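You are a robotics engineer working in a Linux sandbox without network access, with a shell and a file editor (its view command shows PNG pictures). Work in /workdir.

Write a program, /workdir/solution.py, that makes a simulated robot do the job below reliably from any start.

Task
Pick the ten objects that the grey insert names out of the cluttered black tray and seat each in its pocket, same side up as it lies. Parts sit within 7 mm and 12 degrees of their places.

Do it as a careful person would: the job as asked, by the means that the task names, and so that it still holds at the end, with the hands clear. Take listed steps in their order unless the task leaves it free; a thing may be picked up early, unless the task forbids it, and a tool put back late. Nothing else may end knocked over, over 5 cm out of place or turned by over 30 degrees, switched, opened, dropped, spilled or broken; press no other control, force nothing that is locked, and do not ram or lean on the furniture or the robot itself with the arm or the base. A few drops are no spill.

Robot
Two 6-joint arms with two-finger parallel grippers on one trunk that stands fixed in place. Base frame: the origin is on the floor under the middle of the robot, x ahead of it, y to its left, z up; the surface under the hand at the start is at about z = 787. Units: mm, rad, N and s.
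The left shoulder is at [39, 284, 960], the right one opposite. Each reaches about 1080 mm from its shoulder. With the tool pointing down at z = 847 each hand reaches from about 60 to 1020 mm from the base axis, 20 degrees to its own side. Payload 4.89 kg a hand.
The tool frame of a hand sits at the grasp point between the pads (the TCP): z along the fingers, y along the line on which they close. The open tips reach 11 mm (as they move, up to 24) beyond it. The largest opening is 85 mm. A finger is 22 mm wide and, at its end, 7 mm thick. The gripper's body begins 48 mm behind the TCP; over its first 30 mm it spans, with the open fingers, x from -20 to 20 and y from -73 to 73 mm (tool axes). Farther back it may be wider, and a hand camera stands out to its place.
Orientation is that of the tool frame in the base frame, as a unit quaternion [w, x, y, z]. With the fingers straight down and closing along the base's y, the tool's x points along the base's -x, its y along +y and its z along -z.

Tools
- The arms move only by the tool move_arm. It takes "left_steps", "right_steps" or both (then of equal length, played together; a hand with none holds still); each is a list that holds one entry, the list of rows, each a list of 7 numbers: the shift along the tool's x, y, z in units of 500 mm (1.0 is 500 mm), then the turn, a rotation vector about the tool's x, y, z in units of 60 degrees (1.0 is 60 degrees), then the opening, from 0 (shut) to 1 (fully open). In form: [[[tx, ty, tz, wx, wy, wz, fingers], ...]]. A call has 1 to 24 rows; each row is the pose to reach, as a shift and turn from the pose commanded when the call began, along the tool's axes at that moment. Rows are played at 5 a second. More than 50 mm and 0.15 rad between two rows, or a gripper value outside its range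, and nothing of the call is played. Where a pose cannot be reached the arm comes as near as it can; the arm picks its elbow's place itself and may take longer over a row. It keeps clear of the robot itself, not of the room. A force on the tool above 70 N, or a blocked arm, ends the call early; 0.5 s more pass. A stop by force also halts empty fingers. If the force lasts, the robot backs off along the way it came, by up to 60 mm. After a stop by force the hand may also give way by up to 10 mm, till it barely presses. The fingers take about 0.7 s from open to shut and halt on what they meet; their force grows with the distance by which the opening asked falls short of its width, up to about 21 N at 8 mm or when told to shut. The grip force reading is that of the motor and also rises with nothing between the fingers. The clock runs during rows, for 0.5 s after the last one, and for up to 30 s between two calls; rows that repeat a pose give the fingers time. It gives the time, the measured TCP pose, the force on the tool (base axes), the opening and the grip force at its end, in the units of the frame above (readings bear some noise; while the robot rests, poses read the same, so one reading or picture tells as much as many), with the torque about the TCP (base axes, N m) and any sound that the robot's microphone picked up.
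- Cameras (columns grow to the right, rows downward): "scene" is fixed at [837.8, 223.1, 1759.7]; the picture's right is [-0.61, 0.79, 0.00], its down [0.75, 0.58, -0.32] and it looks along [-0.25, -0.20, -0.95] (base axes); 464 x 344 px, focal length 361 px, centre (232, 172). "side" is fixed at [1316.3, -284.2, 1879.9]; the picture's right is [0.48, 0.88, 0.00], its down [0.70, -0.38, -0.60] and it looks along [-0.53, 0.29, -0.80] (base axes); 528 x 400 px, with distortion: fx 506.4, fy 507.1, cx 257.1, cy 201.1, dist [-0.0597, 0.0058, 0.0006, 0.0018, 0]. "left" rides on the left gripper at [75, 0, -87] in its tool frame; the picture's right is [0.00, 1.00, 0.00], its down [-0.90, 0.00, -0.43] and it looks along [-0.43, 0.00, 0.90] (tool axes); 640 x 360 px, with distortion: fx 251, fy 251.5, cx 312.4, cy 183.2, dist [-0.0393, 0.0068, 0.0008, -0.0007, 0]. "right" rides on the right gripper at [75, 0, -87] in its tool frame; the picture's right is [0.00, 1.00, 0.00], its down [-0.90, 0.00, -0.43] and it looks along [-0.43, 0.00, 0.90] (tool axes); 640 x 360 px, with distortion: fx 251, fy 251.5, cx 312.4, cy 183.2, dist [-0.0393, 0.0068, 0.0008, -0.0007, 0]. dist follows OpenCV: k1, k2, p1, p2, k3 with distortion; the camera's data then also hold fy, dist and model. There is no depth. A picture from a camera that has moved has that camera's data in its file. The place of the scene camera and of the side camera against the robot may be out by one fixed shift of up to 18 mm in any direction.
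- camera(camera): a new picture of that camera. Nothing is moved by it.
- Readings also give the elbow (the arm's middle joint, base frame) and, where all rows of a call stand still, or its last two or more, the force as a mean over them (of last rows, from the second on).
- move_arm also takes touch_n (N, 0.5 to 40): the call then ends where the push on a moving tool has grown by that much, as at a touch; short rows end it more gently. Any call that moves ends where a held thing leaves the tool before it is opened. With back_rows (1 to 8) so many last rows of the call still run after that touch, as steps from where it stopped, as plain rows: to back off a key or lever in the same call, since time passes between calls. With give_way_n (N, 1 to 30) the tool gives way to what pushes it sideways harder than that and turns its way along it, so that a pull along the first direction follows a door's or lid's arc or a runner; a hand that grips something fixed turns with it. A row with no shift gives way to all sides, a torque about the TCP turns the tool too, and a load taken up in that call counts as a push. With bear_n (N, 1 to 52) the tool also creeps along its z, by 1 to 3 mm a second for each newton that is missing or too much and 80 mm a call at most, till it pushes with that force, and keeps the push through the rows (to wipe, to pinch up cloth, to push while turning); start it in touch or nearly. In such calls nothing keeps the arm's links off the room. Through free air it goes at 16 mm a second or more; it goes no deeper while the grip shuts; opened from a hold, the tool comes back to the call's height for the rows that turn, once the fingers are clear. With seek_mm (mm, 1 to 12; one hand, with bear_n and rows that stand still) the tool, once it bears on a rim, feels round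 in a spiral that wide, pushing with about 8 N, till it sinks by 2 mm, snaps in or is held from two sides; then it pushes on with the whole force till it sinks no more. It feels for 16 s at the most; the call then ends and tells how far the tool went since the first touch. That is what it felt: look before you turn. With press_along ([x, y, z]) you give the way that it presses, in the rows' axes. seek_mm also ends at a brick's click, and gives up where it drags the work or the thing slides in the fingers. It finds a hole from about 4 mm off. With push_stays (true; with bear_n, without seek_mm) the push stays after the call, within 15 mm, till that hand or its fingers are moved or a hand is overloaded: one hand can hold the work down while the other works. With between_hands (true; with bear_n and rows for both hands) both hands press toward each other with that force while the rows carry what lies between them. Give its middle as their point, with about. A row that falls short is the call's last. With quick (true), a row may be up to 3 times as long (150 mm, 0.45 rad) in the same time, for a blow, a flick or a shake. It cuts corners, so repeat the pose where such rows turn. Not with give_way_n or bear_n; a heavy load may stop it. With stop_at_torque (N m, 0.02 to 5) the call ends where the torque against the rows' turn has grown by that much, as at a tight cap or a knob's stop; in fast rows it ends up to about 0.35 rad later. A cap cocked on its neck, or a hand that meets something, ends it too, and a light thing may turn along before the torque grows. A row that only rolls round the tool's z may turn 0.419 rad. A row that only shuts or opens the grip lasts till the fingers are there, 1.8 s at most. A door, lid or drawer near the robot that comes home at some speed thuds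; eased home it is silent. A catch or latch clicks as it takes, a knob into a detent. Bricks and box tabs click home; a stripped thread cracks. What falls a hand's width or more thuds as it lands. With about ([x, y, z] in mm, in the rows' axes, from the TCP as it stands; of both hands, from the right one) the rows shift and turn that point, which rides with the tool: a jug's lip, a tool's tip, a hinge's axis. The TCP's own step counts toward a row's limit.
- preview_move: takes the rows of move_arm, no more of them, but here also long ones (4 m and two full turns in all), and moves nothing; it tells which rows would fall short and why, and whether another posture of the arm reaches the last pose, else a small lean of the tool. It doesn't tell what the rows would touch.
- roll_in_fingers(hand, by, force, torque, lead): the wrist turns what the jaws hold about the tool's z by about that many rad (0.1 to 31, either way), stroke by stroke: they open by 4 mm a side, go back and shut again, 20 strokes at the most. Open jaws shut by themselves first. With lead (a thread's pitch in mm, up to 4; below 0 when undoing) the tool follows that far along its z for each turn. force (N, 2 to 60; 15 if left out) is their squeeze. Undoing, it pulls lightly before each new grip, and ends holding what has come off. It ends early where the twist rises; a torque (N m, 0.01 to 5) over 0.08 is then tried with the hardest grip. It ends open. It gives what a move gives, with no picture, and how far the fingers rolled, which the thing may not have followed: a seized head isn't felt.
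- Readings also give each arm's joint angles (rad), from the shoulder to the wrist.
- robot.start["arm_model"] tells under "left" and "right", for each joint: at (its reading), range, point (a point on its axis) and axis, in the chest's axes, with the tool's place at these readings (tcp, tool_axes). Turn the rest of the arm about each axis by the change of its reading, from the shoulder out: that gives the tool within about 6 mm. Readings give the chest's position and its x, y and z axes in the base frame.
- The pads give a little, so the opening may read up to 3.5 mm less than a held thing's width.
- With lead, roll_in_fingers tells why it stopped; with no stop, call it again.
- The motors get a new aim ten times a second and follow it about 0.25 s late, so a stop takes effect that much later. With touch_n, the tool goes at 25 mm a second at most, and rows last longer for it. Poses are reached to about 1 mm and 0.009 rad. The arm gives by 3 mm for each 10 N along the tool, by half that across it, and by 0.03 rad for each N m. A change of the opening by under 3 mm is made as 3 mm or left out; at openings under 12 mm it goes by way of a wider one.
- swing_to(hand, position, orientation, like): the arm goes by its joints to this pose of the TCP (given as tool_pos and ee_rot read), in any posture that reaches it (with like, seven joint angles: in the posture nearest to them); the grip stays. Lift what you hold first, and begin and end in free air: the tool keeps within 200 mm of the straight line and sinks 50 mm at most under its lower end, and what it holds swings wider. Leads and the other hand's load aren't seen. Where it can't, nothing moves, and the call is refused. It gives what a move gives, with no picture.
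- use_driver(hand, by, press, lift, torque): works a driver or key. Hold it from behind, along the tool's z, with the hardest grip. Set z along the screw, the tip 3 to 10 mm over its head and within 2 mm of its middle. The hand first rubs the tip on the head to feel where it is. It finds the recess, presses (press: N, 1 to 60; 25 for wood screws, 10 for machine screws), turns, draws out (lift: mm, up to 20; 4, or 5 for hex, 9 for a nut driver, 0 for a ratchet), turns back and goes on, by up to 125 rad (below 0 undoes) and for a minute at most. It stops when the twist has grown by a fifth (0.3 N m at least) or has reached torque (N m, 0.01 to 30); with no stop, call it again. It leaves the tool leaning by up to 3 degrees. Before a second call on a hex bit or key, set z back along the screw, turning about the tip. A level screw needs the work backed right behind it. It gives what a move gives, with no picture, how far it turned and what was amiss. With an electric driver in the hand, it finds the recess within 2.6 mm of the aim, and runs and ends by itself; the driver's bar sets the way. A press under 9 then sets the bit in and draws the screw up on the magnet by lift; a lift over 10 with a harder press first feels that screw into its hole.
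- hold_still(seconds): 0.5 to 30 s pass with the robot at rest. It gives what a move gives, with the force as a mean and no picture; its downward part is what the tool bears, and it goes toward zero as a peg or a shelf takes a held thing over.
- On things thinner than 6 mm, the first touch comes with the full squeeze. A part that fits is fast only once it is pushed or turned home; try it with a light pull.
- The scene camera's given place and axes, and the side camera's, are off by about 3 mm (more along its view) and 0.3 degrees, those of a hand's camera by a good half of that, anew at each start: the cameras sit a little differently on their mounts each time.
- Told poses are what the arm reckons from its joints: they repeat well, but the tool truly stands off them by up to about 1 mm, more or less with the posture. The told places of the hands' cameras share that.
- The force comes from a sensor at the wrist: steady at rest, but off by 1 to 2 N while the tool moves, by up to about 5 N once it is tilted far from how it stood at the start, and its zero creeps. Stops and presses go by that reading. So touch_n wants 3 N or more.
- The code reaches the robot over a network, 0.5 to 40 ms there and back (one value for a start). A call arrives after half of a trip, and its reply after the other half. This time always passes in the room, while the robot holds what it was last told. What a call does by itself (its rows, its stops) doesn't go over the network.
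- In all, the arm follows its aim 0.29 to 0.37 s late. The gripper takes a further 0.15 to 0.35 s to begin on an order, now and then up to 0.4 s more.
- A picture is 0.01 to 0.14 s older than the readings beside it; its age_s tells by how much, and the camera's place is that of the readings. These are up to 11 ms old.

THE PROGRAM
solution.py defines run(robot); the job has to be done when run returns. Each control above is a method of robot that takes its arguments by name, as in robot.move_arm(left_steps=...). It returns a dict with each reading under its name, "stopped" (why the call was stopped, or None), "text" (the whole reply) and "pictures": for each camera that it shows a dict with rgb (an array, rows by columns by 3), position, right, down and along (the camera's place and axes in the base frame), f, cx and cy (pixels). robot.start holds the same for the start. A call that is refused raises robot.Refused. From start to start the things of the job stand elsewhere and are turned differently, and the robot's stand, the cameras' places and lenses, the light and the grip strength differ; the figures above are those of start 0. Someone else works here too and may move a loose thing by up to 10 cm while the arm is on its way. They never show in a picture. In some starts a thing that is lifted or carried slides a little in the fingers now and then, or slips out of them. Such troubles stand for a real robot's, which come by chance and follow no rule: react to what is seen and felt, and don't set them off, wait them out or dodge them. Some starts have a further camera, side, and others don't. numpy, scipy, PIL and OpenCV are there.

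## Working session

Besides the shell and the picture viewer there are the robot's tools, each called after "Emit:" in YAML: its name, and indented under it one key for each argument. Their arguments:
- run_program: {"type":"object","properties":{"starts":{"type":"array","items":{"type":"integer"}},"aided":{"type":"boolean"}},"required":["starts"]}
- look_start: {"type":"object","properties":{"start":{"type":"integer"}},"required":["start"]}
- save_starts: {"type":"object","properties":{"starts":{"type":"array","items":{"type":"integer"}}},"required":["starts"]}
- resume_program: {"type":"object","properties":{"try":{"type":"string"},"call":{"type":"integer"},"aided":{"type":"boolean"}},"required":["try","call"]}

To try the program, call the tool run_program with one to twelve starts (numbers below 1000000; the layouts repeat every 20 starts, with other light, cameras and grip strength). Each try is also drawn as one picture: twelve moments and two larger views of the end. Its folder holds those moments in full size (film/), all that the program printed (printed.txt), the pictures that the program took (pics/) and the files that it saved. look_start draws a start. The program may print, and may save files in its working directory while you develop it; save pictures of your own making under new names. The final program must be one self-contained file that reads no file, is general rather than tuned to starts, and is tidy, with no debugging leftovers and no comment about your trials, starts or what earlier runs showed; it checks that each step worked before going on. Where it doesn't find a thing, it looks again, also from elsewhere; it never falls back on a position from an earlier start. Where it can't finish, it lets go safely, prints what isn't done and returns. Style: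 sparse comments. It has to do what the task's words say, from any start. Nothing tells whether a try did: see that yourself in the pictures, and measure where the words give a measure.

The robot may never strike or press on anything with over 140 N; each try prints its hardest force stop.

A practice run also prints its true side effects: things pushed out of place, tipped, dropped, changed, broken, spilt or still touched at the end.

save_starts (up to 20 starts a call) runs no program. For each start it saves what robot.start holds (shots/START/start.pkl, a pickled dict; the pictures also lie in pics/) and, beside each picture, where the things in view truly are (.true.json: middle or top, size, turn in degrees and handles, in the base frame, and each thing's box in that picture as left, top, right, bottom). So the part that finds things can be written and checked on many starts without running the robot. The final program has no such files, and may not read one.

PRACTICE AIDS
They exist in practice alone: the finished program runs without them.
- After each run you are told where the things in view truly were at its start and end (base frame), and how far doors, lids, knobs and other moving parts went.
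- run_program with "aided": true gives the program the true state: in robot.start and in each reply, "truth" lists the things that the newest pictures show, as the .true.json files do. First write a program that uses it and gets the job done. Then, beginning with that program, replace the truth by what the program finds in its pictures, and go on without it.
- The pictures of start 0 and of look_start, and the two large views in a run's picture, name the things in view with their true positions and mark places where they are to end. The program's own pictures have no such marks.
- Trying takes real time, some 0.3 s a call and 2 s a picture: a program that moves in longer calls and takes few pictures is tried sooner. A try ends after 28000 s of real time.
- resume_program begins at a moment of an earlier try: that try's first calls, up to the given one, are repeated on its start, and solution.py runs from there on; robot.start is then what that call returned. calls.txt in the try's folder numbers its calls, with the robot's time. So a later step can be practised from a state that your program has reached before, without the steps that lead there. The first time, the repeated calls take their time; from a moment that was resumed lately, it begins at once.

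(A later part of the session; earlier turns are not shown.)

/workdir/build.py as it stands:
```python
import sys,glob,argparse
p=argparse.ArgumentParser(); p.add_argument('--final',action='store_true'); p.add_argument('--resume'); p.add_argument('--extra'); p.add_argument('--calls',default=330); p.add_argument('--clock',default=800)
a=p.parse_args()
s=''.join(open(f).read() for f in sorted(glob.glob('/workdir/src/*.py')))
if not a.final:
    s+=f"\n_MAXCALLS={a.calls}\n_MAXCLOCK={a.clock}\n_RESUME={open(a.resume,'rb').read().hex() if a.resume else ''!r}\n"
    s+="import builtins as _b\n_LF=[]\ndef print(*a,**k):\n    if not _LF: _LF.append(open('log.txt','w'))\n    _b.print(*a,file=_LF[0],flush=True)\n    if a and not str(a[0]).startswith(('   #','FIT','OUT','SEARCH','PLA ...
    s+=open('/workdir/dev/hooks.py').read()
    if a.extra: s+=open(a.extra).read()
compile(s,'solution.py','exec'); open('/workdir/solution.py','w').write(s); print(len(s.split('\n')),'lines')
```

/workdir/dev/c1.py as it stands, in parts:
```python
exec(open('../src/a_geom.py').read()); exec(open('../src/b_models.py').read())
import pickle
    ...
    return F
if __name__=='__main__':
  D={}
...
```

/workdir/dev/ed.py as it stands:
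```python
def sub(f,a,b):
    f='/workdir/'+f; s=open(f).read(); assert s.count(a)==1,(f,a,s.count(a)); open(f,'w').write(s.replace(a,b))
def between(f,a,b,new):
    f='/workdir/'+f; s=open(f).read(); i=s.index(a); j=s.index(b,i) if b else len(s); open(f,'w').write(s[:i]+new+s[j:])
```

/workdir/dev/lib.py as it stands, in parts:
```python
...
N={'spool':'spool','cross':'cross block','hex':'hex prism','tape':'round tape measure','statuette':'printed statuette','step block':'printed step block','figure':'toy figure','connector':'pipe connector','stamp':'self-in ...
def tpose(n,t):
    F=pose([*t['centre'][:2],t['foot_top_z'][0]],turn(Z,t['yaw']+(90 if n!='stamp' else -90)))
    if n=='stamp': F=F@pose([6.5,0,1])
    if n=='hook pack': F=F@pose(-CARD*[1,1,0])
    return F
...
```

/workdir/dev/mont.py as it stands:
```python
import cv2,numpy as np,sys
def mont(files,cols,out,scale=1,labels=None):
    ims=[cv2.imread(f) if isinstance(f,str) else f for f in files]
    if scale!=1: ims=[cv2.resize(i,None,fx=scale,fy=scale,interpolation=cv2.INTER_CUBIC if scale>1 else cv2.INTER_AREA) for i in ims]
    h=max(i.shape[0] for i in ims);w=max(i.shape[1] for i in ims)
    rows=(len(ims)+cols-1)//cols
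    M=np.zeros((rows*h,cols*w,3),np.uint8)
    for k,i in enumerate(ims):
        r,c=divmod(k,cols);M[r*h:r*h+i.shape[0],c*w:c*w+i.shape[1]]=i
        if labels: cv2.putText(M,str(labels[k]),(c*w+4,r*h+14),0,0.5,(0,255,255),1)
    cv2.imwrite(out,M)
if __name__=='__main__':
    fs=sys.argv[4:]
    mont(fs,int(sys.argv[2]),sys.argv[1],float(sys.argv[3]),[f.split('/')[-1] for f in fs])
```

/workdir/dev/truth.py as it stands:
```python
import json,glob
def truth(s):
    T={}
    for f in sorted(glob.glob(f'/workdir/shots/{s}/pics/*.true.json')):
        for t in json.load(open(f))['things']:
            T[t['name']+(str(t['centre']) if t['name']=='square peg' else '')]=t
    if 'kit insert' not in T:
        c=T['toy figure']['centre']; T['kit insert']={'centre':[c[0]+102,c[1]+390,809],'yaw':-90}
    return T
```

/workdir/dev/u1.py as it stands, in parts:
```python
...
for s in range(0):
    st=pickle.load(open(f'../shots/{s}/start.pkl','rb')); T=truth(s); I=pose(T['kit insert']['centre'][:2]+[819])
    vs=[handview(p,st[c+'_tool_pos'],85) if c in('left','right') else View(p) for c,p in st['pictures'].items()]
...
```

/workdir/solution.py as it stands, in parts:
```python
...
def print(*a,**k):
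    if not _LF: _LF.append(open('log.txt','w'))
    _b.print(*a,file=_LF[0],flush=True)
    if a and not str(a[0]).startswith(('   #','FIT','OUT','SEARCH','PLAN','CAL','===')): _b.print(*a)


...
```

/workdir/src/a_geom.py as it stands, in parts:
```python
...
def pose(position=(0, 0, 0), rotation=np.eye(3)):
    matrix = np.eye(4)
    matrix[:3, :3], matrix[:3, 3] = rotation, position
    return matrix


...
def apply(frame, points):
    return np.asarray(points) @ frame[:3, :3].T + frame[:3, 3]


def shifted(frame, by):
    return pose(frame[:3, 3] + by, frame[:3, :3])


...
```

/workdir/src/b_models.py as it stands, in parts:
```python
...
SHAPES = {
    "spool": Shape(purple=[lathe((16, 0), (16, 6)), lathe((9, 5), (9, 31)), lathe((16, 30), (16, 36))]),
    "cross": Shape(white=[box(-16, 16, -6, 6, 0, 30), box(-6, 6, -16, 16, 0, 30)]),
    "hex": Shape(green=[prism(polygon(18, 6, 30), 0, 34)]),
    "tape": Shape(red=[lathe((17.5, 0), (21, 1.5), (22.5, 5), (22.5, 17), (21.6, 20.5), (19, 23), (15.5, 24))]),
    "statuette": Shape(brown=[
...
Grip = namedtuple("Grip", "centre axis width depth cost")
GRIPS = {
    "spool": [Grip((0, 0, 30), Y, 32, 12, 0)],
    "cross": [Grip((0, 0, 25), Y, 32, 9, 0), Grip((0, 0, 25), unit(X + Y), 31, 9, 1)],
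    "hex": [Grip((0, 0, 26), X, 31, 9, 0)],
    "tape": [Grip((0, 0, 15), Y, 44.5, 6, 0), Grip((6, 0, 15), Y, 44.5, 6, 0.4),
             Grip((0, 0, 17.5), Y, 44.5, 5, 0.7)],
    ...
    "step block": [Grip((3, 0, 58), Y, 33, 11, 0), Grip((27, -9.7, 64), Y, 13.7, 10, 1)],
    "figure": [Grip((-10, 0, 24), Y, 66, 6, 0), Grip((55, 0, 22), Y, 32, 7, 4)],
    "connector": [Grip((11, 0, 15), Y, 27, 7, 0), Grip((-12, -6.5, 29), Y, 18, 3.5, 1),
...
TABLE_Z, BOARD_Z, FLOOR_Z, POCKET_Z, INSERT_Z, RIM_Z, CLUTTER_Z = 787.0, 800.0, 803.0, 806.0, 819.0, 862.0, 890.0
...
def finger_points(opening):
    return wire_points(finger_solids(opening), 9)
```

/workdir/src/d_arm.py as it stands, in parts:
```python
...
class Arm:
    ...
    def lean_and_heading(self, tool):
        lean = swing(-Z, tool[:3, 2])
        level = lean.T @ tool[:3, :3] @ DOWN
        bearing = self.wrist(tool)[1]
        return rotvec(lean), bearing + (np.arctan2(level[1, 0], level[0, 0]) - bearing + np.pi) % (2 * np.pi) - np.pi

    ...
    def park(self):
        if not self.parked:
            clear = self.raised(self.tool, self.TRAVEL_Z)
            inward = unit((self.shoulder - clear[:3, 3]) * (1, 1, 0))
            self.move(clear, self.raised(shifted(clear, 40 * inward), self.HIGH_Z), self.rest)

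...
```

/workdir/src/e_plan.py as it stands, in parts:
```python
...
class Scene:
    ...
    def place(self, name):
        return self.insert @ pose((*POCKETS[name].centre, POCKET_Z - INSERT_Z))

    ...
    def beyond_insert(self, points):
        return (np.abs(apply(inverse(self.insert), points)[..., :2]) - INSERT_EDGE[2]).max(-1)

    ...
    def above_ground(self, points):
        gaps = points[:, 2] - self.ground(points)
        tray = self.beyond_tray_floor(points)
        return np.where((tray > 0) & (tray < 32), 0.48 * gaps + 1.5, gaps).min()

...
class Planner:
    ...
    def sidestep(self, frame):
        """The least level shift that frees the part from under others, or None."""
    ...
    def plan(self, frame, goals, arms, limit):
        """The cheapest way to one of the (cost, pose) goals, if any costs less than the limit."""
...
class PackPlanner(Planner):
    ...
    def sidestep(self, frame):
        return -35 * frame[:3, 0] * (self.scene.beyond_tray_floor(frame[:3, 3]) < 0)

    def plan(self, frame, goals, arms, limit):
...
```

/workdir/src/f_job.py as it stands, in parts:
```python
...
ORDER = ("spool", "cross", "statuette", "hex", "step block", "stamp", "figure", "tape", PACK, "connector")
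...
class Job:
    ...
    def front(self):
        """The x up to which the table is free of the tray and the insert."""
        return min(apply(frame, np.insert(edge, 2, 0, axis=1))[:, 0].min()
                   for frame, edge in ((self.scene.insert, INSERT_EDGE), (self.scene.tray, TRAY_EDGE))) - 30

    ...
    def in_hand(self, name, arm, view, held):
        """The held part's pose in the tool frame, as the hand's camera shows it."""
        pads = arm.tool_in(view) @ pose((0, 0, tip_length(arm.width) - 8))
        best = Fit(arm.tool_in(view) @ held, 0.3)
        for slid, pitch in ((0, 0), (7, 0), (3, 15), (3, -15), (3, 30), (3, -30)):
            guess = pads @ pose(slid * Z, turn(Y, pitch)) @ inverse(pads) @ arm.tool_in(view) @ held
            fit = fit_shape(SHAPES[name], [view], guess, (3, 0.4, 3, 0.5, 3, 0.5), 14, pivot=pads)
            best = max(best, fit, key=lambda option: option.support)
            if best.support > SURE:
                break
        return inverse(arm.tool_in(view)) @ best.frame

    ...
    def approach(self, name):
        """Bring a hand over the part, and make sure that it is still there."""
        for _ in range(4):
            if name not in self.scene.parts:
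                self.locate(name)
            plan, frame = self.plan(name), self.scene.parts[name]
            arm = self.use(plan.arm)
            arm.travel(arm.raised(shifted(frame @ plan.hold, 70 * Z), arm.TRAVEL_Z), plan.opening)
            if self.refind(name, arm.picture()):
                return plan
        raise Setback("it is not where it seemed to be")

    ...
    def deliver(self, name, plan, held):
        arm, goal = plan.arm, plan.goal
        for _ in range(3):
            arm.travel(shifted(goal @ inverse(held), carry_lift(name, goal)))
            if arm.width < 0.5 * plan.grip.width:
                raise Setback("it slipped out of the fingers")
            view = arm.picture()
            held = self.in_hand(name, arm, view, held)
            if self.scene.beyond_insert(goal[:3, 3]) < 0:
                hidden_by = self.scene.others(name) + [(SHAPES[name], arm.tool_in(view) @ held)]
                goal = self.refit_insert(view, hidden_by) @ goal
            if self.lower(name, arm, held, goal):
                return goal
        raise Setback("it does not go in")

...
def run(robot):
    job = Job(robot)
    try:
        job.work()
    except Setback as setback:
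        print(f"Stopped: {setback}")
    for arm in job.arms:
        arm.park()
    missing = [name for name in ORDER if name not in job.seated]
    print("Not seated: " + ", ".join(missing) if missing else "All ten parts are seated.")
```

```bash
cd /workdir/dev && sed -i "s/F=F@pose(\[6.5,0,1\])/F=F@pose([1.5,0,1])/" lib.py && cat > p1.py <<'E'
from lib import *
class R: start={}
def mk(s):
    T=truth(s); T3=truth(3); job=Job(R); sc=job.scene; c=np.array(T['kit insert']['centre'][:2]+[819.]); sc.insert=pose(c); sc.tray=pose(c+[29,-384,43])
    sc.parts={n:shifted(tpose(n,T3[N[n]]),c-[690,170,819]) for n in SHAPES}
    job.bare_spot=lambda r: np.array([np.clip(job.front()-110,340,480),0,TABLE_Z])
    return job
def show(job,n):
    sc=job.scene
    for k in range(4):
        t=time.time(); F=sc.parts[n]
        try: p=job.plan(n)
        except Setback as e: print(n,e,round(time.time()-t,1)); break
        tl=F@p.hold; l,h=p.arm.lean_and_heading(tl); l2,h2=p.arm.lean_and_heading(p.goal@p.hold); st=sc.beyond_insert(p.goal[:3,3])>0
        print(f'{n:11s} {p.cost:.1f} {p.arm.side:5s} grip{[g is p.grip for g in GRIPS[n]].index(True)} tilt {np.degrees(np.linalg.norm(l)):.0f}>{np.degrees(np.linalg.norm(l2)):.0f} yaw {np.degrees(h):.0f}>{np.degrees(h2):.0f} op {p.opening} side {p.sidestep[:2].round()} gnd {sc.above_ground(apply(tl,finger_points(p.opening))):.1f} {time.time()-t:.1f}s',f'STAGE up {p.goal[2,:3].round(1)}' if st else '')
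        sc.parts[n]=p.goal
        if not st: break
    sc.parts[n]=sc.place(n)
if __name__=='__main__':
  for s in map(int,sys.argv[1:]):
    job=mk(s); print('--',s,job.scene.insert[:2,3])
    for n in ORDER: show(job,n)
E
timeout 500 python p1.py 3 9 4 5 2 12
```

```text
-- 3 [690. 170.]
spool       0.0 left  grip0 tilt 0>0 yaw -15>-15 op 47 side [0. 0.] gnd 20.1 3.2s 
cross       0.1 left  grip0 tilt 0>0 yaw -0>-0 op 47 side [0. 0.] gnd 18.1 0.1s 
statuette   0.6 left  grip0 tilt 8>8 yaw 0>0 op 63 side [0. 0.] gnd 3.7 0.3s 
hex         0.4 left  grip0 tilt 0>0 yaw -60>-30 op 46 side [0. 0.] gnd 19.0 0.1s 
step block  0.1 right grip0 tilt 0>0 yaw -4>0 op 48 side [0. 0.] gnd 49.1 0.1s 
stamp       0.2 right grip0 tilt 0>0 yaw -1>0 op 75 side [0. 0.] gnd 3.6 0.1s 
figure      0.5 right grip0 tilt 0>0 yaw -3>0 op 77 side [0. 0.] gnd 21.6 0.3s 
tape        1.0 left  grip1 tilt 8>8 yaw -30>-30 op 60 side [-17.   7.] gnd 10.6 1.7s 
hook pack   0.5 right grip0 tilt 45>45 yaw 61>90 op 36 side [-31.  17.] gnd 12.5 0.1s 
connector   3.6 right grip1 tilt 0>0 yaw 0>0 op 26 side [0. 0.] gnd 0.8 1.0s 
-- 9 [790. 270.]
spool       0.3 left  grip0 tilt 8>8 yaw -15>-15 op 47 side [0. 0.] gnd 18.6 0.3s 
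cross       0.4 left  grip0 tilt 8>8 yaw -0>-0 op 47 side [0. 0.] gnd 16.6 0.1s 
statuette   1.2 left  grip0 tilt 16>16 yaw 0>0 op 63 side [0. 0.] gnd 3.2 0.1s 
hex         0.4 left  grip0 tilt 0>0 yaw -0>-30 op 46 side [0. 0.] gnd 8.3 0.1s 
step block  0.4 left  grip0 tilt 8>8 yaw -4>0 op 48 side [0. 0.] gnd 47.6 0.0s 
stamp       1.2 left  grip0 tilt 16>16 yaw -1>0 op 71 side [0. 0.] gnd 3.9 0.1s 
figure      0.5 left  grip0 tilt 0>0 yaw -3>0 op 77 side [0. 0.] gnd 21.6 0.1s 
tape        0.9 left  grip1 tilt 8>8 yaw -30>-30 op 60 side [-17.   7.] gnd 10.6 0.9s 
hook pack   0.7 left  grip0 tilt 45>45 yaw 61>90 op 36 side [-31.  17.] gnd 12.5 0.0s 
connector   2.6 right grip2 tilt 0>0 yaw 0>0 op 34 side [0. 0.] gnd 1.3 0.2s STAGE up [0. 0. 1.]
connector   0.4 left  grip0 tilt 0>0 yaw 0>0 op 42 side [0. 0.] gnd 9.7 0.0s 
-- 4 [840. 170.]
spool       1.1 left  grip0 tilt 16>16 yaw -15>-15 op 47 side [0. 0.] gnd 17.4 0.3s 
cross       1.3 left  grip0 tilt 24>24 yaw -0>-0 op 47 side [0. 0.] gnd 14.2 0.1s 
statuette   4.3 left  grip6 tilt 32>32 yaw -30>-30 op 46 side [0. 0.] gnd 20.3 0.3s 
hex         0.9 left  grip0 tilt 8>8 yaw -0>-30 op 46 side [0. 0.] gnd 7.8 0.0s 
step block  1.0 right grip0 tilt 16>16 yaw -4>0 op 48 side [0. 0.] gnd 46.4 0.0s 
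stamp       2.0 right grip1 tilt 24>24 yaw -1>0 op 75 side [0. 0.] gnd 4.5 0.1s 
figure      0.5 right grip0 tilt 0>0 yaw -3>0 op 77 side [0. 0.] gnd 21.6 0.1s 
tape        0.6 right grip1 tilt 0>0 yaw -30>-30 op 60 side [-17.   7.] gnd 12.2 10.9s STAGE up [0. 0. 1.]
tape        0.1 left  grip0 tilt 0>0 yaw -15>-15 op 60 side [0. 0.] gnd 12.2 0.4s 
hook pack   0.7 left  grip0 tilt 45>45 yaw -119>-90 op 36 side [-31.  17.] gnd 12.5 0.0s 
connector   2.6 right grip2 tilt 0>0 yaw 0>0 op 34 side [0. 0.] gnd 1.3 0.2s STAGE up [0. 0. 1.]
connector   0.4 left  grip0 tilt 0>0 yaw 0>0 op 42 side [0. 0.] gnd 9.7 0.0s 
-- 5 [897. 367.]
spool       1.9 left  grip0 tilt 24>24 yaw -0>-0 op 47 side [0. 0.] gnd 16.4 0.3s 
cross       1.8 left  grip0 tilt 32>32 yaw -0>-0 op 47 side [0. 0.] gnd 9.2 0.1s 
statuette   4.3 left  grip0 tilt 32>32 yaw 0>0 op 63 side [0. 0.] gnd 2.1 0.2s 
hex         1.0 left  grip0 tilt 16>16 yaw -0>-30 op 46 side [0. 0.] gnd 7.3 0.1s 
step block  0.7 left  grip0 tilt 8>8 yaw -4>0 op 48 side [0. 0.] gnd 47.6 0.0s 
stamp       1.2 left  grip0 tilt 16>16 yaw -1>0 op 71 side [0. 0.] gnd 3.9 0.0s 
figure      0.5 left  grip0 tilt 0>0 yaw -3>0 op 77 side [0. 0.] gnd 21.6 0.1s 
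tape        1.6 left  grip1 tilt 8>8 yaw -30>-30 op 60 side [-17.   7.] gnd 10.6 0.9s 
hook pack   0.6 left  grip0 tilt 45>45 yaw 61>90 op 36 side [-31.  17.] gnd 12.5 0.0s 
connector   3.3 right grip1 tilt 0>0 yaw 0>0 op 26 side [0. 0.] gnd 0.8 0.2s STAGE up [0. 0. 1.]
connector   0.4 left  grip0 tilt 0>0 yaw 0>0 op 42 side [0. 0.] gnd 9.7 0.0s 
-- 2 [890. 270.]
spool       1.8 left  grip0 tilt 24>24 yaw -0>-0 op 47 side [0. 0.] gnd 16.4 0.2s 
cross       1.9 left  grip0 tilt 32>32 yaw -0>-0 op 47 side [0. 0.] gnd 9.2 0.0s 
statuette   5.1 left  grip6 tilt 42>42 yaw -30>-30 op 46 side [0. 0.] gnd 16.4 0.1s 
hex         1.1 left  grip0 tilt 16>16 yaw -0>-30 op 46 side [0. 0.] gnd 7.3 0.1s 
step block  1.5 left  grip0 tilt 24>24 yaw -4>0 op 48 side [0. 0.] gnd 45.4 0.0s 
stamp       0.2 right grip0 tilt 0>0 yaw -1>0 op 75 side [0. 0.] gnd 3.6 0.1s STAGE up [0. 0. 1.]
stamp       0.7 left  grip0 tilt 16>16 yaw 0>0 op 75 side [0. 0.] gnd 18.7 0.0s 
figure      0.8 left  grip0 tilt 16>16 yaw -3>0 op 81 side [0. 0.] gnd 20.1 0.0s 
tape        0.6 right grip1 tilt 0>0 yaw -30>-30 op 60 side [-17.   7.] gnd 12.2 2.3s STAGE up [0. 0. 1.]
tape        0.1 left  grip0 tilt 0>0 yaw -15>-15 op 60 side [0. 0.] gnd 12.2 0.3s 
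hook pack   0.6 left  grip0 tilt 45>45 yaw 61>90 op 36 side [-31.  17.] gnd 12.5 0.0s 
connector   3.0 right grip1 tilt 0>0 yaw 0>0 op 26 side [0. 0.] gnd 0.8 0.1s STAGE up [0. 0. 1.]
connector   0.4 left  grip0 tilt 0>0 yaw 0>0 op 42 side [0. 0.] gnd 9.7 0.0s 
-- 12 [740. 320.]
spool       0.0 left  grip0 tilt 0>0 yaw -15>-15 op 47 side [0. 0.] gnd 20.1 0.1s 
cross       0.0 left  grip0 tilt 0>0 yaw -0>-0 op 47 side [0. 0.] gnd 18.1 0.0s 
statuette   0.6 left  grip0 tilt 8>8 yaw 0>0 op 63 side [0. 0.] gnd 3.7 0.0s 
hex         0.4 left  grip0 tilt 0>0 yaw -0>30 op 46 side [0. 0.] gnd 8.3 0.0s 
step block  0.1 left  grip0 tilt 0>0 yaw -4>0 op 48 side [0. 0.] gnd 49.1 0.0s 
stamp       0.2 left  grip0 tilt 0>0 yaw -1>0 op 75 side [0. 0.] gnd 3.6 0.0s 
figure      0.5 left  grip0 tilt 0>0 yaw -3>0 op 77 side [0. 0.] gnd 21.6 0.0s 
tape        0.6 left  grip1 tilt 0>0 yaw -30>-30 op 60 side [-17.   7.] gnd 12.2 0.6s 
hook pack   0.6 left  grip0 tilt 45>45 yaw 61>90 op 36 side [-31.  17.] gnd 12.5 0.0s 
connector   2.6 right grip2 tilt 0>0 yaw 0>0 op 34 side [0. 0.] gnd 1.3 0.2s STAGE up [0. 0. 1.]
connector   0.4 left  grip0 tilt 0>0 yaw 0>0 op 42 side [0. 0.] gnd 9.7 0.0s 
```

```bash
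cd /workdir/dev && python - <<'E'
from ed import *
sub('src/b_models.py',"Grip((-10, 0, 24), Y, 66, 6, 0)","Grip((-10, 0, 21), Y, 66, 6, 0)")
sub('src/f_job.py',"(3, 0.4, 3, 0.5, 3, 0.5), 14","(3, 0.4, 3, 1.2, 3, 1.2), 14")
sub('src/f_job.py',"""        for _ in range(3):
            if name in self.seated""","""        for _ in range(4):
            if name in self.seated""")
sub('src/f_job.py',"""    for arm in job.arms:
        arm.park()
""","""    for arm in job.arms:
        try:
            arm.park()
        except Setback as setback:
            print(f"Parking: {setback}")
""")
E
cd ..; python build.py --calls 300 --clock 700
```

```text
1588 lines
```

Emit:
run_program:
  starts: [24,25,22]
  aided: true

```text
start 24: the program ran to its end; ended at 433 s after 193 calls; force stops 0; side effects: none; picture: runs/014_start24/film.png
truly, at the start (base frame, mm): toy figure middle [738.0, -219.0, 824.0], turned -93.0 degrees; printed step block middle [717.0, -300.0, 840.0], turned -94.0 degrees; wall hook pack middle [840.0, -306.0, 821.0], turned -119.0 degrees; pipe connector middle [837.0, -375.0, 828.0], turned -90.0 degrees; self-inking stamp middle [711.0, -351.0, 821.0], turned 89.0 degrees; round tape measure middle [788.0, -264.0, 815.0], turned -90.0 degrees; hex prism middle [717.0, -69.0, 820.0], turned 0.0 degrees; spool middle [717.0, -132.0, 821.0], turned -90.0 degrees; cross block middle [676.0, -100.0, 818.0], turned -90.0 degrees; printed statuette middle [903.0, -61.0, 846.0], turned -90.0 degrees; stamp grip middle [726.0, -351.0, 820.0], slid to -0.0 (shut 0.0, open 11.0); square peg middle [505.0, 306.0, 822.0], turned -84.0 degrees; square peg middle [430.0, 310.0, 822.0], turned -90.0 degrees; square peg middle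 [580.0, 302.0, 822.0], turned -78.0 degrees
truly, at the end (base frame, mm): toy figure middle [730.0, 98.0, 827.0], turned -90.0 degrees; printed step block middle [708.0, 210.0, 843.0], turned -90.0 degrees; wall hook pack middle [887.0, 256.0, 828.0], turned -93.0 degrees; pipe connector middle [846.0, -374.0, 828.0], turned -92.0 degrees; self-inking stamp middle [711.0, -351.0, 821.0], turned 89.0 degrees; round tape measure middle [786.0, -259.0, 815.0], turned -89.0 degrees; hex prism middle [920.0, 162.0, 823.0], turned -30.0 degrees; spool middle [991.0, 262.0, 824.0], turned -91.0 degrees; cross block middle [990.0, 180.0, 821.0], turned -90.0 degrees; printed statuette middle [989.0, 72.0, 849.0], turned -89.0 degrees; trial card middle [500.0, 600.0, 788.0], turned -93.0 degrees; square peg middle [430.0, 310.0, 822.0], turned -90.0 degrees; trial card middle [600.0, 600.0, 788.0], turned -86.0 degrees; square peg middle [505.0, 306.0, 822.0], turned -84.0 degrees; square peg middle [580.0, 302.0, 822.0], turned -78.0 degrees
truly, parts that move: stamp grip slides from 0 (shut) to 11 (open) mm: -0 at the start, -0 to -0 on the way, -0 at the end
stamp: there is no room to take it
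stamp: there is no room to take it
stamp: there is no room to take it
stamp: there is no room to take it
tape: there is no room to take it
tape: there is no room to take it
tape: there is no room to take it
tape: there is no room to take it
hook pack: the fingers did not get round the card
hook pack: the fingers did not get round the card
hook pack: the fingers did not get round the card
hook pack: the fingers did not get round the card
connector: there is no room to take it
connector: there is no room to take it
connector: there is no room to take it
connector: there is no room to take it
stamp: there is no room to take it
stamp: there is no room to take it
stamp: there is no room to take it
stamp: there is no room to take it
tape: there is no room to take it
tape: there is no room to take it
tape: there is no room to take it
tape: there is no room to take it
hook pack: the fingers did not get round the card
hook pack: there is no room to take it
hook pack: there is no room to take it
connector: there is no room to take it
connector: there is no room to take it
connector: there is no room to take it
connector: there is no room to take it
stamp: there is no room to take it
stamp: there is no room to take it
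stamp: there is no room to take it
stamp: there is no room to take it
tape: there is no room to take it
tape: there is no room to take it
tape: there is no room to take it
tape: there is no room to take it
hook pack: there is no room to take it
hook pack: there is no room to take it
hook pack: there is no room to take it
hook pack: there is no room to take it
connector: there is no room to take it
connector: there is no room to take it
connector: there is no room to take it
connector: there is no room to take it
Not seated: stamp, tape, hook pack, connector
real 457s calls 193

start 25: the program ran to its end; ended at 387 s after 173 calls; force stops 0; side effects: none; picture: runs/014_start25/film.png
truly, at the start (base frame, mm): toy figure middle [795.0, -23.0, 824.0], turned -92.0 degrees; printed step block middle [774.0, -104.0, 840.0], turned -93.0 degrees; wall hook pack middle [898.0, -109.0, 821.0], turned -118.0 degrees; pipe connector middle [895.0, -177.0, 828.0], turned -90.0 degrees; self-inking stamp middle [769.0, -155.0, 821.0], turned 90.0 degrees; round tape measure middle [845.0, -67.0, 815.0], turned -89.0 degrees; hex prism middle [771.0, 127.0, 820.0], turned 1.0 degrees; spool middle [772.0, 64.0, 821.0], turned -89.0 degrees; cross block middle [731.0, 96.0, 818.0], turned -89.0 degrees; printed statuette middle [957.0, 137.0, 846.0], turned -89.0 degrees; square peg middle [480.0, 510.0, 822.0], turned -90.0 degrees; square peg middle [555.0, 506.0, 822.0], turned -84.0 degrees; square peg middle [630.0, 502.0, 822.0], turned -78.0 degrees; stamp grip middle [783.0, -155.0, 820.0], slid to -0.0 (shut 0.0, open 11.0)
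truly, at the end (base frame, mm): toy figure middle [778.0, 297.0, 827.0], turned -90.0 degrees; printed step block middle [759.0, 409.0, 843.0], turned -90.0 degrees; wall hook pack middle [909.0, -106.0, 821.0], turned -115.0 degrees; pipe connector middle [779.0, 481.0, 831.0], turned -92.0 degrees; self-inking stamp middle [919.0, 272.0, 824.0], turned 90.0 degrees; round tape measure middle [845.0, -69.0, 815.0], turned -90.0 degrees; hex prism middle [970.0, 362.0, 823.0], turned 30.0 degrees; spool middle [1040.0, 462.0, 824.0], turned -91.0 degrees; cross block middle [1040.0, 380.0, 821.0], turned -90.0 degrees; printed statuette middle [1040.0, 272.0, 849.0], turned -90.0 degrees; square peg middle [480.0, 510.0, 822.0], turned -90.0 degrees; square peg middle [555.0, 506.0, 822.0], turned -84.0 degrees; square peg middle [630.0, 502.0, 822.0], turned -78.0 degrees; trial card middle [550.0, 800.0, 788.0], turned -93.0 degrees
truly, parts that move: stamp grip slides from 0 (shut) to 11 (open) mm: -0 at the start, -0 to -0 on the way, -0 at the end
tape: there is no room to take it
tape: there is no room to take it
tape: there is no room to take it
tape: there is no room to take it
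hook pack: the fingers did not get round the card
hook pack: the fingers did not get round the card
hook pack: the fingers did not get round the card
hook pack: the fingers did not get round the card
tape: there is no room to take it
tape: there is no room to take it
tape: there is no room to take it
tape: there is no room to take it
hook pack: there is no room to take it
hook pack: there is no room to take it
hook pack: there is no room to take it
hook pack: there is no room to take it
tape: there is no room to take it
tape: there is no room to take it
tape: there is no room to take it
tape: there is no room to take it
hook pack: there is no room to take it
hook pack: there is no room to take it
hook pack: there is no room to take it
hook pack: there is no room to take it
Not seated: tape, hook pack
real 408s calls 173

start 22: the program ran to its end; ended at 583 s after 301 calls; force stops 0; side effects: none; picture: runs/014_start22/film.png
truly, at the start (base frame, mm): toy figure middle [788.0, -120.0, 824.0], turned -93.0 degrees; printed step block middle [767.0, -200.0, 840.0], turned -94.0 degrees; wall hook pack middle [890.0, -206.0, 821.0], turned -119.0 degrees; pipe connector middle [887.0, -275.0, 828.0], turned -90.0 degrees; self-inking stamp middle [761.0, -251.0, 821.0], turned 89.0 degrees; round tape measure middle [838.0, -164.0, 815.0], turned -90.0 degrees; hex prism middle [767.0, 31.0, 820.0], turned 0.0 degrees; spool middle [767.0, -32.0, 821.0], turned -90.0 degrees; cross block middle [726.0, 0.0, 818.0], turned -90.0 degrees; printed statuette middle [953.0, 39.0, 846.0], turned -90.0 degrees; square peg middle [555.0, 406.0, 822.0], turned -84.0 degrees; square peg middle [630.0, 402.0, 822.0], turned -78.0 degrees; square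 peg middle [480.0, 410.0, 822.0], turned -90.0 degrees; stamp grip middle [775.0, -252.0, 820.0], slid to -0.0 (shut 0.0, open 11.0); kit insert middle [890.0, 270.0, 809.0], turned -90.0 degrees
truly, at the end (base frame, mm): toy figure middle [778.0, 197.0, 827.0], turned -90.0 degrees; printed step block middle [759.0, 310.0, 843.0], turned -90.0 degrees; wall hook pack middle [922.0, 361.0, 824.0], turned -92.0 degrees; pipe connector middle [887.0, -275.0, 828.0], turned -90.0 degrees; self-inking stamp middle [921.0, 172.0, 824.0], turned 90.0 degrees; round tape measure middle [893.0, 261.0, 818.0], turned -91.0 degrees; hex prism middle [971.0, 262.0, 823.0], turned -30.0 degrees; spool middle [1041.0, 362.0, 824.0], turned -91.0 degrees; cross block middle [1040.0, 280.0, 821.0], turned -90.0 degrees; printed statuette middle [1040.0, 172.0, 849.0], turned -90.0 degrees; kit insert middle [890.0, 270.0, 809.0], turned -90.0 degrees; stamp grip middle [935.0, 172.0, 823.0], slid to -0.0 (shut 0.0, open 11.0); felt sample tile middle [762.0, 559.0, 791.0], turned -84.0 degrees; empty blister middle [1045.0, 78.0, 840.0], turned -90.0 degrees; square peg middle [630.0, 402.0, 822.0], turned -78.0 degrees; aluminium sample tile middle [766.0, 637.0, 791.0], turned -89.0 degrees
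truly, parts that move: stamp grip slides from 0 (shut) to 11 (open) mm: -0 at the start, -0 to -0 on the way, -0 at the end
connector: there is no room to take it
connector: there is no room to take it
connector: there is no room to take it
connector: there is no room to take it
BUDGET
real 650s calls 301
```

```bash
cd /workdir && cat > dev/lg.sh <<'E'
#!/bin/bash
# usage: lg.sh run from-regex nlines [grep-v]
awk "/$2/{f=1} f" /workdir/runs/$1/log.txt | sed -E 's/stopped in row ([0-9]+) \([a-z]+ hand\): TOUCH.*/TOUCH@\1/; s/\.0([],])/\1/g; s/ +/ /g; s/\[ /[/g' | grep -vE "${4:-NOTHING}" | uniq | head -${3:-60} | cut -c1-210
E
chmod +x dev/lg.sh; dev/lg.sh 014_start24 . 100 "^ #|^OUT|=== .* call|in_hand|FIT refind"
```

```text
CAL right True [2.2 -1.6 -1.2 0. -0.2 0.2]
CAL left True [0.7 -0.2 1. 0.1 -0.1 0. ]
SEARCH figure v[8, 10, 15, 17] s0.82 [738.4 -219. 802.8 -0. -0. -2.7] 3.4s TRUE [738, -219, 824] yaw -93.0 tilt 0 z [803, 844]
SEARCH hook pack v[8, 10, 15, 17] s0.59 [839.6 -305. 803. -0. -0. -28.8] 4.1s TRUE [840, -306, 821] yaw -119.0 tilt 0 z [803, 838]
SEARCH hex v[8, 10, 15, 17] s0.87 [716.9 -68.4 803. 0. -0. 28.9] 0.6s TRUE [717, -69, 820] yaw 0.0 tilt 0 z [803, 837]
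SEARCH spool v[8, 10, 15, 17] s0.83 [717. -131.4 803. 0. 0. 0. ] 0.2s TRUE [717, -132, 821] yaw -90.0 tilt 0 z [803, 839]
SEARCH step block v[8, 10, 15, 17] s0.75 [718.1 -299.1 803. 0. -0. -2.9] 1.1s TRUE [717, -300, 840] yaw -94.0 tilt 0 z [803, 878]
SEARCH statuette v[8, 10, 15, 17] s0.88 [902.5 -60.1 803. 0. 0. -0.1] 1.8s TRUE [903, -61, 846] yaw -90.0 tilt 0 z [803, 890]
SEARCH connector v[8, 10, 15, 17] s0.76 [835.6 -374.4 803.7 0. 0. -0.3] 1.3s TRUE [837, -375, 828] yaw -90.0 tilt 0 z [803, 852]
SEARCH tape v[8, 10, 15, 17] s0.56 [985.2 -210.5 803. 0. 0. -0. ] 1.8s TRUE [788, -264, 815] yaw -90.0 tilt 0 z [803, 827]
SEARCH cross v[8, 10, 15, 17] s0.74 [676.3 -99.6 803. -0. 0. 0.2] 0.6s TRUE [676, -100, 818] yaw -90.0 tilt 0 z [803, 833]
SEARCH stamp v[8, 10, 15, 17] s0.49 [712.8 -351.4 803. 0. -0. -0.3] 3.9s TRUE [711, -351, 821] yaw 89.0 tilt 92 z [802, 840]
PLAN spool cost 1.1 left grip(0, 0, 30) tilt 16 yaw -15 op 47 side [0. 0. 0.] goal [989.7 264.4 806. 0. 0. 0.1]
FIT check spool v[29] s0.71 at [990.7 263.5 823.9] [-0.3 -0.4 0.1] d[0.9 -0. 0. -0.3 -0.4 -0. ] TRUE [991, 262, 824] yaw -91.0 tilt 0 z [806, 842]
=== spool SEATED
PLAN cross cost 1.3 left grip(0, 0, 25) tilt 24 yaw 0 op 47 side [0. 0. 0.] goal [990.1 181.5 805.9 0. 0. 0.1]
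FIT check cross v[41] s0.79 at [989.6 180.8 820.4] [0. -0.3 0.2] d[-0.3 -0.2 -0.4 -0. -0.3 0. ] TRUE [990, 180, 821] yaw -90.0 tilt 0 z [806, 836]
=== cross SEATED
PLAN statuette cost 3.7 left grip(5, 0, 46) tilt 32 yaw -0 op 67 side [0. 0. 0.] goal [990.3 73. 805.8 0. 0.1 0.2]
FIT check statuette v[55] s0.72 at [991.8 73.1 848.9] [-0. -4. 0.2] d[5. 0.1 -0.4 -0. -4.1 -0. ] TRUE [989, 72, 849] yaw -89.0 tilt 0 z [806, 893]
=== statuette SEATED
PLAN hex cost 0.9 left grip(0, 0, 26) tilt 8 yaw -1 op 46 side [0. 0. 0.] goal [919.6 162.7 805.9 0. 0.1 0.2]
FIT check hex v[67] s0.72 at [920.2 162.8 822.5] [-0.6 -0.3 0. ] d[0. -0.5 -0.3 -0.6 -0.4 -0.1] TRUE [920, 162, 823] yaw -30.0 tilt 0 z [806, 840]
=== hex SEATED
PLAN step block cost 1.0 right grip(3, 0, 58) tilt 16 yaw -3 op 48 side [0. 0. 0.] goal [710.1 210.5 806.1 0. 0.1 0.2]
FIT check step block v[80] s0.86 at [708.6 209.2 842.8] [-0.1 -1. -0. ] d[-0.2 -0.5 -0.8 -0.1 -1.1 -0.1] TRUE [708, 210, 843] yaw -90.0 tilt 0 z [806, 881]
=== step block SEATED
stamp: there is no room to take it
=== stamp NOT SEATED
PLAN figure cost 0.3 right grip(-10, 0, 21) tilt 0 yaw -3 op 77 side [0. 0. 0.] goal [727.5 97.7 806.1 0. 0.1 0.1]
FIT check figure v[92] s0.75 at [729.8 97.6 827. ] [0.1 0.4 -0.2] d[2.1 -0.2 -0.1 0.1 0.4 -0.3] TRUE [730, 98, 827] yaw -90.0 tilt 0 z [806, 848]
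=== figure SEATED
PLAN tape cost 1.4 right grip(0, 0, 15) tilt 16 yaw 15 op 60 side [0. 0. 0.] goal [476.5 0. 787. 0. 0.1 0.1]
SEARCH tape v[96, 98] s0.57 [983.2 -210.4 803. 9.1 22.1 -0. ] 0.2s TRUE [788, -264, 815] yaw -90.0 tilt 0 z [803, 827]
PLAN tape cost 3.7 right grip(0, 0, 17.5) tilt 18 yaw -3 op 60 side [0. 0. 0.] goal [844.3 162. 806. 0. 0.1 0.1]
SEARCH tape v[102, 104] s0.56 [982.6 -210.6 803.8 9.3 23.1 0. ] 0.2s TRUE [788, -264, 815] yaw -90.0 tilt 0 z [803, 827]
PLAN tape cost 3.8 right grip(0, 0, 17.5) tilt 18 yaw -3 op 60 side [0. 0. 0.] goal [844.3 162. 806. 0. 0.1 0.1]
SEARCH tape v[108, 110] s0.56 [1004.5 -280.7 806.1 8. 44.5 -0. ] 0.2s TRUE [788, -264, 815] yaw -90.0 tilt 0 z [803, 827]
tape: there is no room to take it
=== tape NOT SEATED
PLAN hook pack cost 0.7 left grip(-55, 3, np.float64(35.1)) tilt 45 yaw -119 op 36 side [-30.7 16.9 -0. ] goal [879.2 260. 805.9 0. 0.1 0.1]
hook pack: the fingers did not get round the card
SEARCH hook pack v[120, 122] s0.74 [841. -307. 805.3 1.6 -1.8 -29.1] 0.3s TRUE [842, -307, 821] yaw -119.0 tilt 0 z [803, 838]
PLAN hook pack cost 0.8 left grip(-55, 3, np.float64(35.1)) tilt 46 yaw -120 op 36 side [-30.6 17. -0.8] goal [879.2 260. 805.9 0. 0.1 0.1]
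hook pack: the fingers did not get round the card
SEARCH hook pack v[132, 134] s0.73 [844.9 -309.9 805.4 1.4 -1.7 -30.1] 0.3s TRUE [846, -310, 821] yaw -120.0 tilt 0 z [803, 838]
PLAN hook pack cost 0.8 left grip(-55, 3, np.float64(35.1)) tilt 46 yaw -121 op 36 side [-30.3 17.6 -0.8] goal [879.2 260. 805.9 0. 0.1 0.1]
hook pack: the fingers did not get round the card
SEARCH hook pack v[144, 146] s0.74 [846.9 -310.8 805.3 1.4 -1.6 -32.1] 0.3s TRUE [848, -311, 821] yaw -122.0 tilt 0 z [803, 838]
PLAN hook pack cost 0.8 left grip(-55, 3, np.float64(35.1)) tilt 46 yaw -123 op 36 side [-29.7 18.6 -0.7] goal [879.2 260. 805.9 0. 0.1 0.1]
hook pack: the fingers did not get round the card
=== hook pack NOT SEATED
connector: there is no room to take it
=== connector NOT SEATED
stamp: there is no room to take it
=== stamp NOT SEATED
tape: there is no room to take it
=== tape NOT SEATED
SEARCH hook pack v[156, 158] s0.70 [847.9 -311.6 805.1 1.5 -1.8 -33.6] 0.4s TRUE [849, -312, 821] yaw -124.0 tilt 0 z [803, 838]
PLAN hook pack cost 0.9 left grip(-55, 3, np.float64(35.1)) tilt 46 yaw -124 op 36 side [-29.1 19.4 -0.8] goal [879.2 260. 805.9 0. 0.1 0.1]
hook pack: the fingers did not get round the card
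SEARCH hook pack v[168, 170] s0.72 [848.9 -312.8 805.5 1.3 -2. -36.1] 0.3s TRUE [850, -313, 821] yaw -126.0 tilt 0 z [803, 838]
PLAN hook pack cost 0.9 left grip(-55, 3, np.float64(35.1)) tilt 47 yaw -127 op 36 side [-28.3 20.6 -0.9] goal [879.2 260. 805.9 0. 0.1 0.1]
FIT check hook pack v[188] s0.42 at [883.9 258. 824.2] [-0. -0.5 -1.5] d[3.9 -3.1 0.5 -0.1 -0.6 -1.7] TRUE [887, 256, 828] yaw -93.0 tilt 17 z [795, 861]
SEARCH hook pack v[190, 192] s0.71 [890.9 256.8 812.5 -2.6 -17.4 -3. ] 0.2s TRUE [887, 256, 828] yaw -93.0 tilt 17 z [795, 861]
hook pack: there is no room to take it
=== hook pack NOT SEATED
connector: there is no room to take it
=== connector NOT SEATED
stamp: there is no room to take it
=== stamp NOT SEATED
tape: there is no room to take it
=== tape NOT SEATED
hook pack: there is no room to take it
=== hook pack NOT SEATED
connector: there is no room to take it
=== connector NOT SEATED
Not seated: stamp, tape, hook pack, connector
real 457s calls 193
```

```bash
cd /workdir && dev/lg.sh 014_start25 . 200 "^ #|^OUT|=== .* call|in_hand|FIT refind" | grep -E "tape|connector|stamp|statuette" | head -24; echo; dev/lg.sh 014_start22 . 200 "^ #|^OUT|=== .* call|in_hand|FIT refind|PLAN hook" | grep -E "tape|connector|stamp|statuette|pack" | head -44;  grep -h "OUT tray" runs/014*/log.txt; grep -h "left the tool" runs/014*/log.txt | cut -c1-150
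```

```text
SEARCH statuette v[8, 10, 15, 17] s0.80 [958.4 136.1 803. 0. -0. 0.4] 2.0s TRUE [957, 137, 846] yaw -89.0 tilt 0 z [803, 890]
SEARCH connector v[8, 10, 15, 17] s0.88 [893.5 -177.7 803.7 -0. -0. 0. ] 1.4s TRUE [895, -177, 828] yaw -90.0 tilt 0 z [803, 852]
SEARCH tape v[8, 10, 15, 17] s0.62 [1044. -15. 803. 0. -0. -0.] 2.1s TRUE [845, -67, 815] yaw -89.0 tilt 0 z [803, 827]
SEARCH stamp v[8, 10, 15, 17] s0.84 [770.9 -156.2 803. 0. 0. -0.3] 0.9s TRUE [769, -155, 821] yaw 90.0 tilt 92 z [802, 840]
PLAN statuette cost 3.7 left grip(5, 0, 46) tilt 32 yaw 0 op 63 side [0. 0. 0.] goal [1039.7 271.9 806.4 -0. -0.1 -0.3]
FIT check statuette v[55] s0.76 at [1041.7 272.2 849.8] [-0.1 -3.9 -0.2] d[4.4 0.4 -0.1 -0. -3.8 0.1] TRUE [1040, 272, 849] yaw -90.0 tilt 0 z [806, 893]
=== statuette SEATED
PLAN stamp cost 1.0 left grip(7, 0, 28) tilt 16 yaw -0 op 75 side [0. 0. 0.] goal [921.6 270.8 806.4 -0. -0.1 -0.3]
FIT check stamp v[91] s0.85 at [926.6 272. 823.3] [0. -0.8 -0.1] d[0.3 -0.1 -1.2 0.1 -0.7 0.2] TRUE [919, 272, 824] yaw 90.0 tilt 92 z [805, 843]
=== stamp SEATED
tape: there is no room to take it
=== tape NOT SEATED
PLAN connector cost 2.7 right grip(-12, -6.5, 29) tilt 0 yaw 0 op 26 side [0. 0. 0.] goal [500. 0. 787. -0. -0.1 -0.3]
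FIT check connector v[153] s0.93 at [500.7 0.1 811.5] [0.2 -0.1 -0.2] d[0.2 0. -0. 0.2 -0. 0.1] TRUE [500, 0, 812] yaw -90.0 tilt 0 z [787, 837]
PLAN connector cost 0.3 left grip(11, 0, 15) tilt 0 yaw -0 op 42 side [0. 0. 0.] goal [779. 481.3 806. -0. -0.1 -0.3]
FIT check connector v[167] s0.81 at [778.7 481.2 830.8] [0.3 0.3 -1.6] d[-0.3 -0.4 0.2 0.3 0.4 -1.3] TRUE [779, 481, 831] yaw -92.0 tilt 0 z [806, 855]
=== connector SEATED
tape: there is no room to take it
=== tape NOT SEATED
tape: there is no room to take it
=== tape NOT SEATED
Not seated: tape, hook pack

SEARCH hook pack v[8, 10, 15, 17] s0.56 [889.8 -207.5 803. -0. -0. -29.1] 4.0s TRUE [890, -206, 821] yaw -119.0 tilt 0 z [803, 838]
SEARCH statuette v[8, 10, 15, 17] s0.84 [953.8 38.3 803. 0. -0. -0.2] 1.9s TRUE [953, 39, 846] yaw -90.0 tilt 0 z [803, 890]
SEARCH connector v[8, 10, 15, 17] s0.90 [886.8 -275.4 803.7 0. -0. -0.3] 1.3s TRUE [887, -275, 828] yaw -90.0 tilt 0 z [803, 852]
SEARCH tape v[8, 10, 15, 17] s0.72 [839.1 -164.9 803. 0. -0. -0. ] 0.6s TRUE [838, -164, 815] yaw -90.0 tilt 0 z [803, 827]
SEARCH stamp v[8, 10, 15, 17] s0.88 [764.2 -252.5 803. -0. 0. -0.7] 1.0s TRUE [761, -251, 821] yaw 89.0 tilt 92 z [802, 840]
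PLAN statuette cost 5.6 left grip(5.5, 0, 72) tilt 42 yaw -30 op 46 side [0. 0. 0.] goal [1040.7 172. 806.5 -0. -0.1 0. ]
FIT check statuette v[55] s0.69 at [1040.5 171.8 851. ] [-1.7 -1.5 2.7] d[0.9 -1.3 0.9 -1.7 -1.3 2.7] TRUE [1040, 172, 849] yaw -90.0 tilt 0 z [806, 893]
=== statuette SEATED
PLAN stamp cost 2.1 right grip(7, 0, 29) tilt 0 yaw -1 op 68 side [0. 0. 0.] goal [500. 0. 787. -0.1 -0.1 0.1]
FIT check stamp v[92] s0.89 at [504.2 -0.4 804.1] [-0.2 0.8 0.1] d[-0.3 -0.4 -0.8 -0.1 0.9 0. ] TRUE [497, 0, 805] yaw 90.0 tilt 92 z [786, 824]
PLAN stamp cost 0.6 left grip(7, 0, 28) tilt 8 yaw 0 op 75 side [0. 0. 0.] goal [923. 172.4 806.4 -0.1 -0.1 0.1]
FIT check stamp v[105] s0.82 at [928.6 171.8 822.9] [-0.2 -1.2 0.3] d[1.7 -0.5 -1.5 -0.2 -1.1 0.2] TRUE [921, 172, 824] yaw 90.0 tilt 92 z [805, 843]
=== stamp SEATED
PLAN tape cost 0.7 right grip(6, 0, 15) tilt 0 yaw -30 op 60 side [-16.6 6.9 0. ] goal [500. 0. 787. -0. -0.1 0.1]
FIT check tape v[131] s0.98 at [500.8 -1. 798.4] [-0.2 -0.2 0.1] d[0.9 -1.1 -0.6 -0.1 -0.2 0. ] TRUE [499, -1, 800] yaw -90.0 tilt 0 z [787, 812]
PLAN tape cost 0.1 left grip(0, 0, 15) tilt 0 yaw -15 op 60 side [0. 0. 0.] goal [895.7 262.1 806.3 -0. -0.1 0.1]
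FIT check tape v[145] s0.74 at [894.2 258.9 818.6] [-0.2 0.1 0.1] d[-1.7 -3.1 0.3 -0.1 0.2 -0. ] TRUE [894, 261, 818] yaw -91.0 tilt 0 z [806, 830]
=== tape SEATED
FIT check hook pack v[161] s0.88 at [921.6 360.1 827.2] [-0.2 -0.2 -2.4] d[-9. -0.3 3.1 -0.1 -0.1 -2.5] TRUE [922, 360, 824] yaw -92.0 tilt 0 z [806, 841]
SEARCH hook pack v[163, 165] s0.70 [922.6 359.8 807.9 -2. -1.3 -2.6] 0.7s TRUE [922, 360, 824] yaw -92.0 tilt 0 z [806, 841]
FIT check hook pack v[181] s0.89 at [921.9 362.5 827.3] [-0.1 -0.1 -1.6] d[-8.2 2. 3.2 -0. -0. -1.7] TRUE [923, 362, 824] yaw -92.0 tilt 0 z [806, 841]
SEARCH hook pack v[183, 185] s0.71 [922.8 362.3 808.2 -1.2 -1. -1.7] 0.1s TRUE [923, 362, 824] yaw -92.0 tilt 0 z [806, 841]
FIT check hook pack v[201] s0.89 at [922.2 361.7 827.2] [-0.2 -0.2 -2. ] d[-8.2 1. 3. -0.2 -0.1 -2.2] TRUE [923, 362, 824] yaw -92.0 tilt 0 z [806, 841]
SEARCH hook pack v[203, 205] s0.74 [922.8 361.6 808.1 -0.2 -1. -2. ] 0.5s TRUE [923, 362, 824] yaw -92.0 tilt 0 z [806, 841]
FIT check hook pack v[221] s0.89 at [922. 360.9 827.1] [-0.1 -0.2 -2. ] d[-8.3 0.3 2.9 -0.1 -0.1 -2.1] TRUE [923, 361, 824] yaw -92.0 tilt 0 z [806, 841]
SEARCH hook pack v[223, 225] s0.69 [922.9 360.8 807.9 -2.1 -1.3 -2.1] 0.7s TRUE [923, 361, 824] yaw -92.0 tilt 0 z [806, 841]
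=== hook pack NOT SEATED
connector: there is no room to take it
=== connector NOT SEATED
FIT check hook pack v[241] s0.88 at [921.6 362.3 827.3] [-0.2 -0.2 -1.2] d[-9.1 1.5 3.1 -0.2 -0.1 -1.3] TRUE [922, 362, 824] yaw -91.0 tilt 0 z [806, 841]
SEARCH hook pack v[243, 245] s0.70 [922.4 361.9 808.2 -1.8 -1.2 -1.4] 0.1s TRUE [922, 362, 824] yaw -91.0 tilt 0 z [806, 841]
FIT check hook pack v[261] s0.88 at [921.5 361.9 827.3] [-0.2 -0.3 -0.4] d[-8.6 1.3 3. -0.2 -0.2 -0.6] TRUE [922, 362, 824] yaw -90.0 tilt 0 z [806, 841]
SEARCH hook pack v[263, 265] s0.73 [922.4 361.9 808.3 -0.5 -1.2 -0.6] 0.1s TRUE [922, 362, 824] yaw -90.0 tilt 0 z [806, 841]
FIT check hook pack v[281] s0.88 at [922.1 361.4 827.4] [-0.2 -0.3 -1.5] d[-8. 0.7 3. -0.2 -0.1 -1.6] TRUE [923, 361, 824] yaw -91.0 tilt 0 z [806, 841]
SEARCH hook pack v[283, 285] s0.70 [922.7 361.3 807.9 0.3 -1.2 -1.3] 0.7s TRUE [923, 361, 824] yaw -91.0 tilt 0 z [806, 841]
FIT check hook pack v[301] s0.88 at [921.6 361. 827.2] [-0.2 -0.2 -2. ] d[-8.7 0.4 2.8 -0.2 0. -2.1] TRUE [922, 361, 824] yaw -92.0 tilt 0 z [806, 841]
OUT tray s0.54 [ 905.2 -121.7  862.    -0.    -0.    -0.7]
OUT tray s0.60 [ 918.9 -109.8  862.     0.    -0.1   -1. ]
OUT tray s0.49 [ 867.1 -201.2  862.     0.    -0.    -0.1]
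OUT tray s0.53 [ 871.5 -207.8  862.     0.    -0.    -1.8]
OUT tray s0.43 [924.7 -19.3 862.   -0.   -0.    0.1]
OUT tray s0.55 [926.3 -16.4 862.    0.   -0.    1.7]
```

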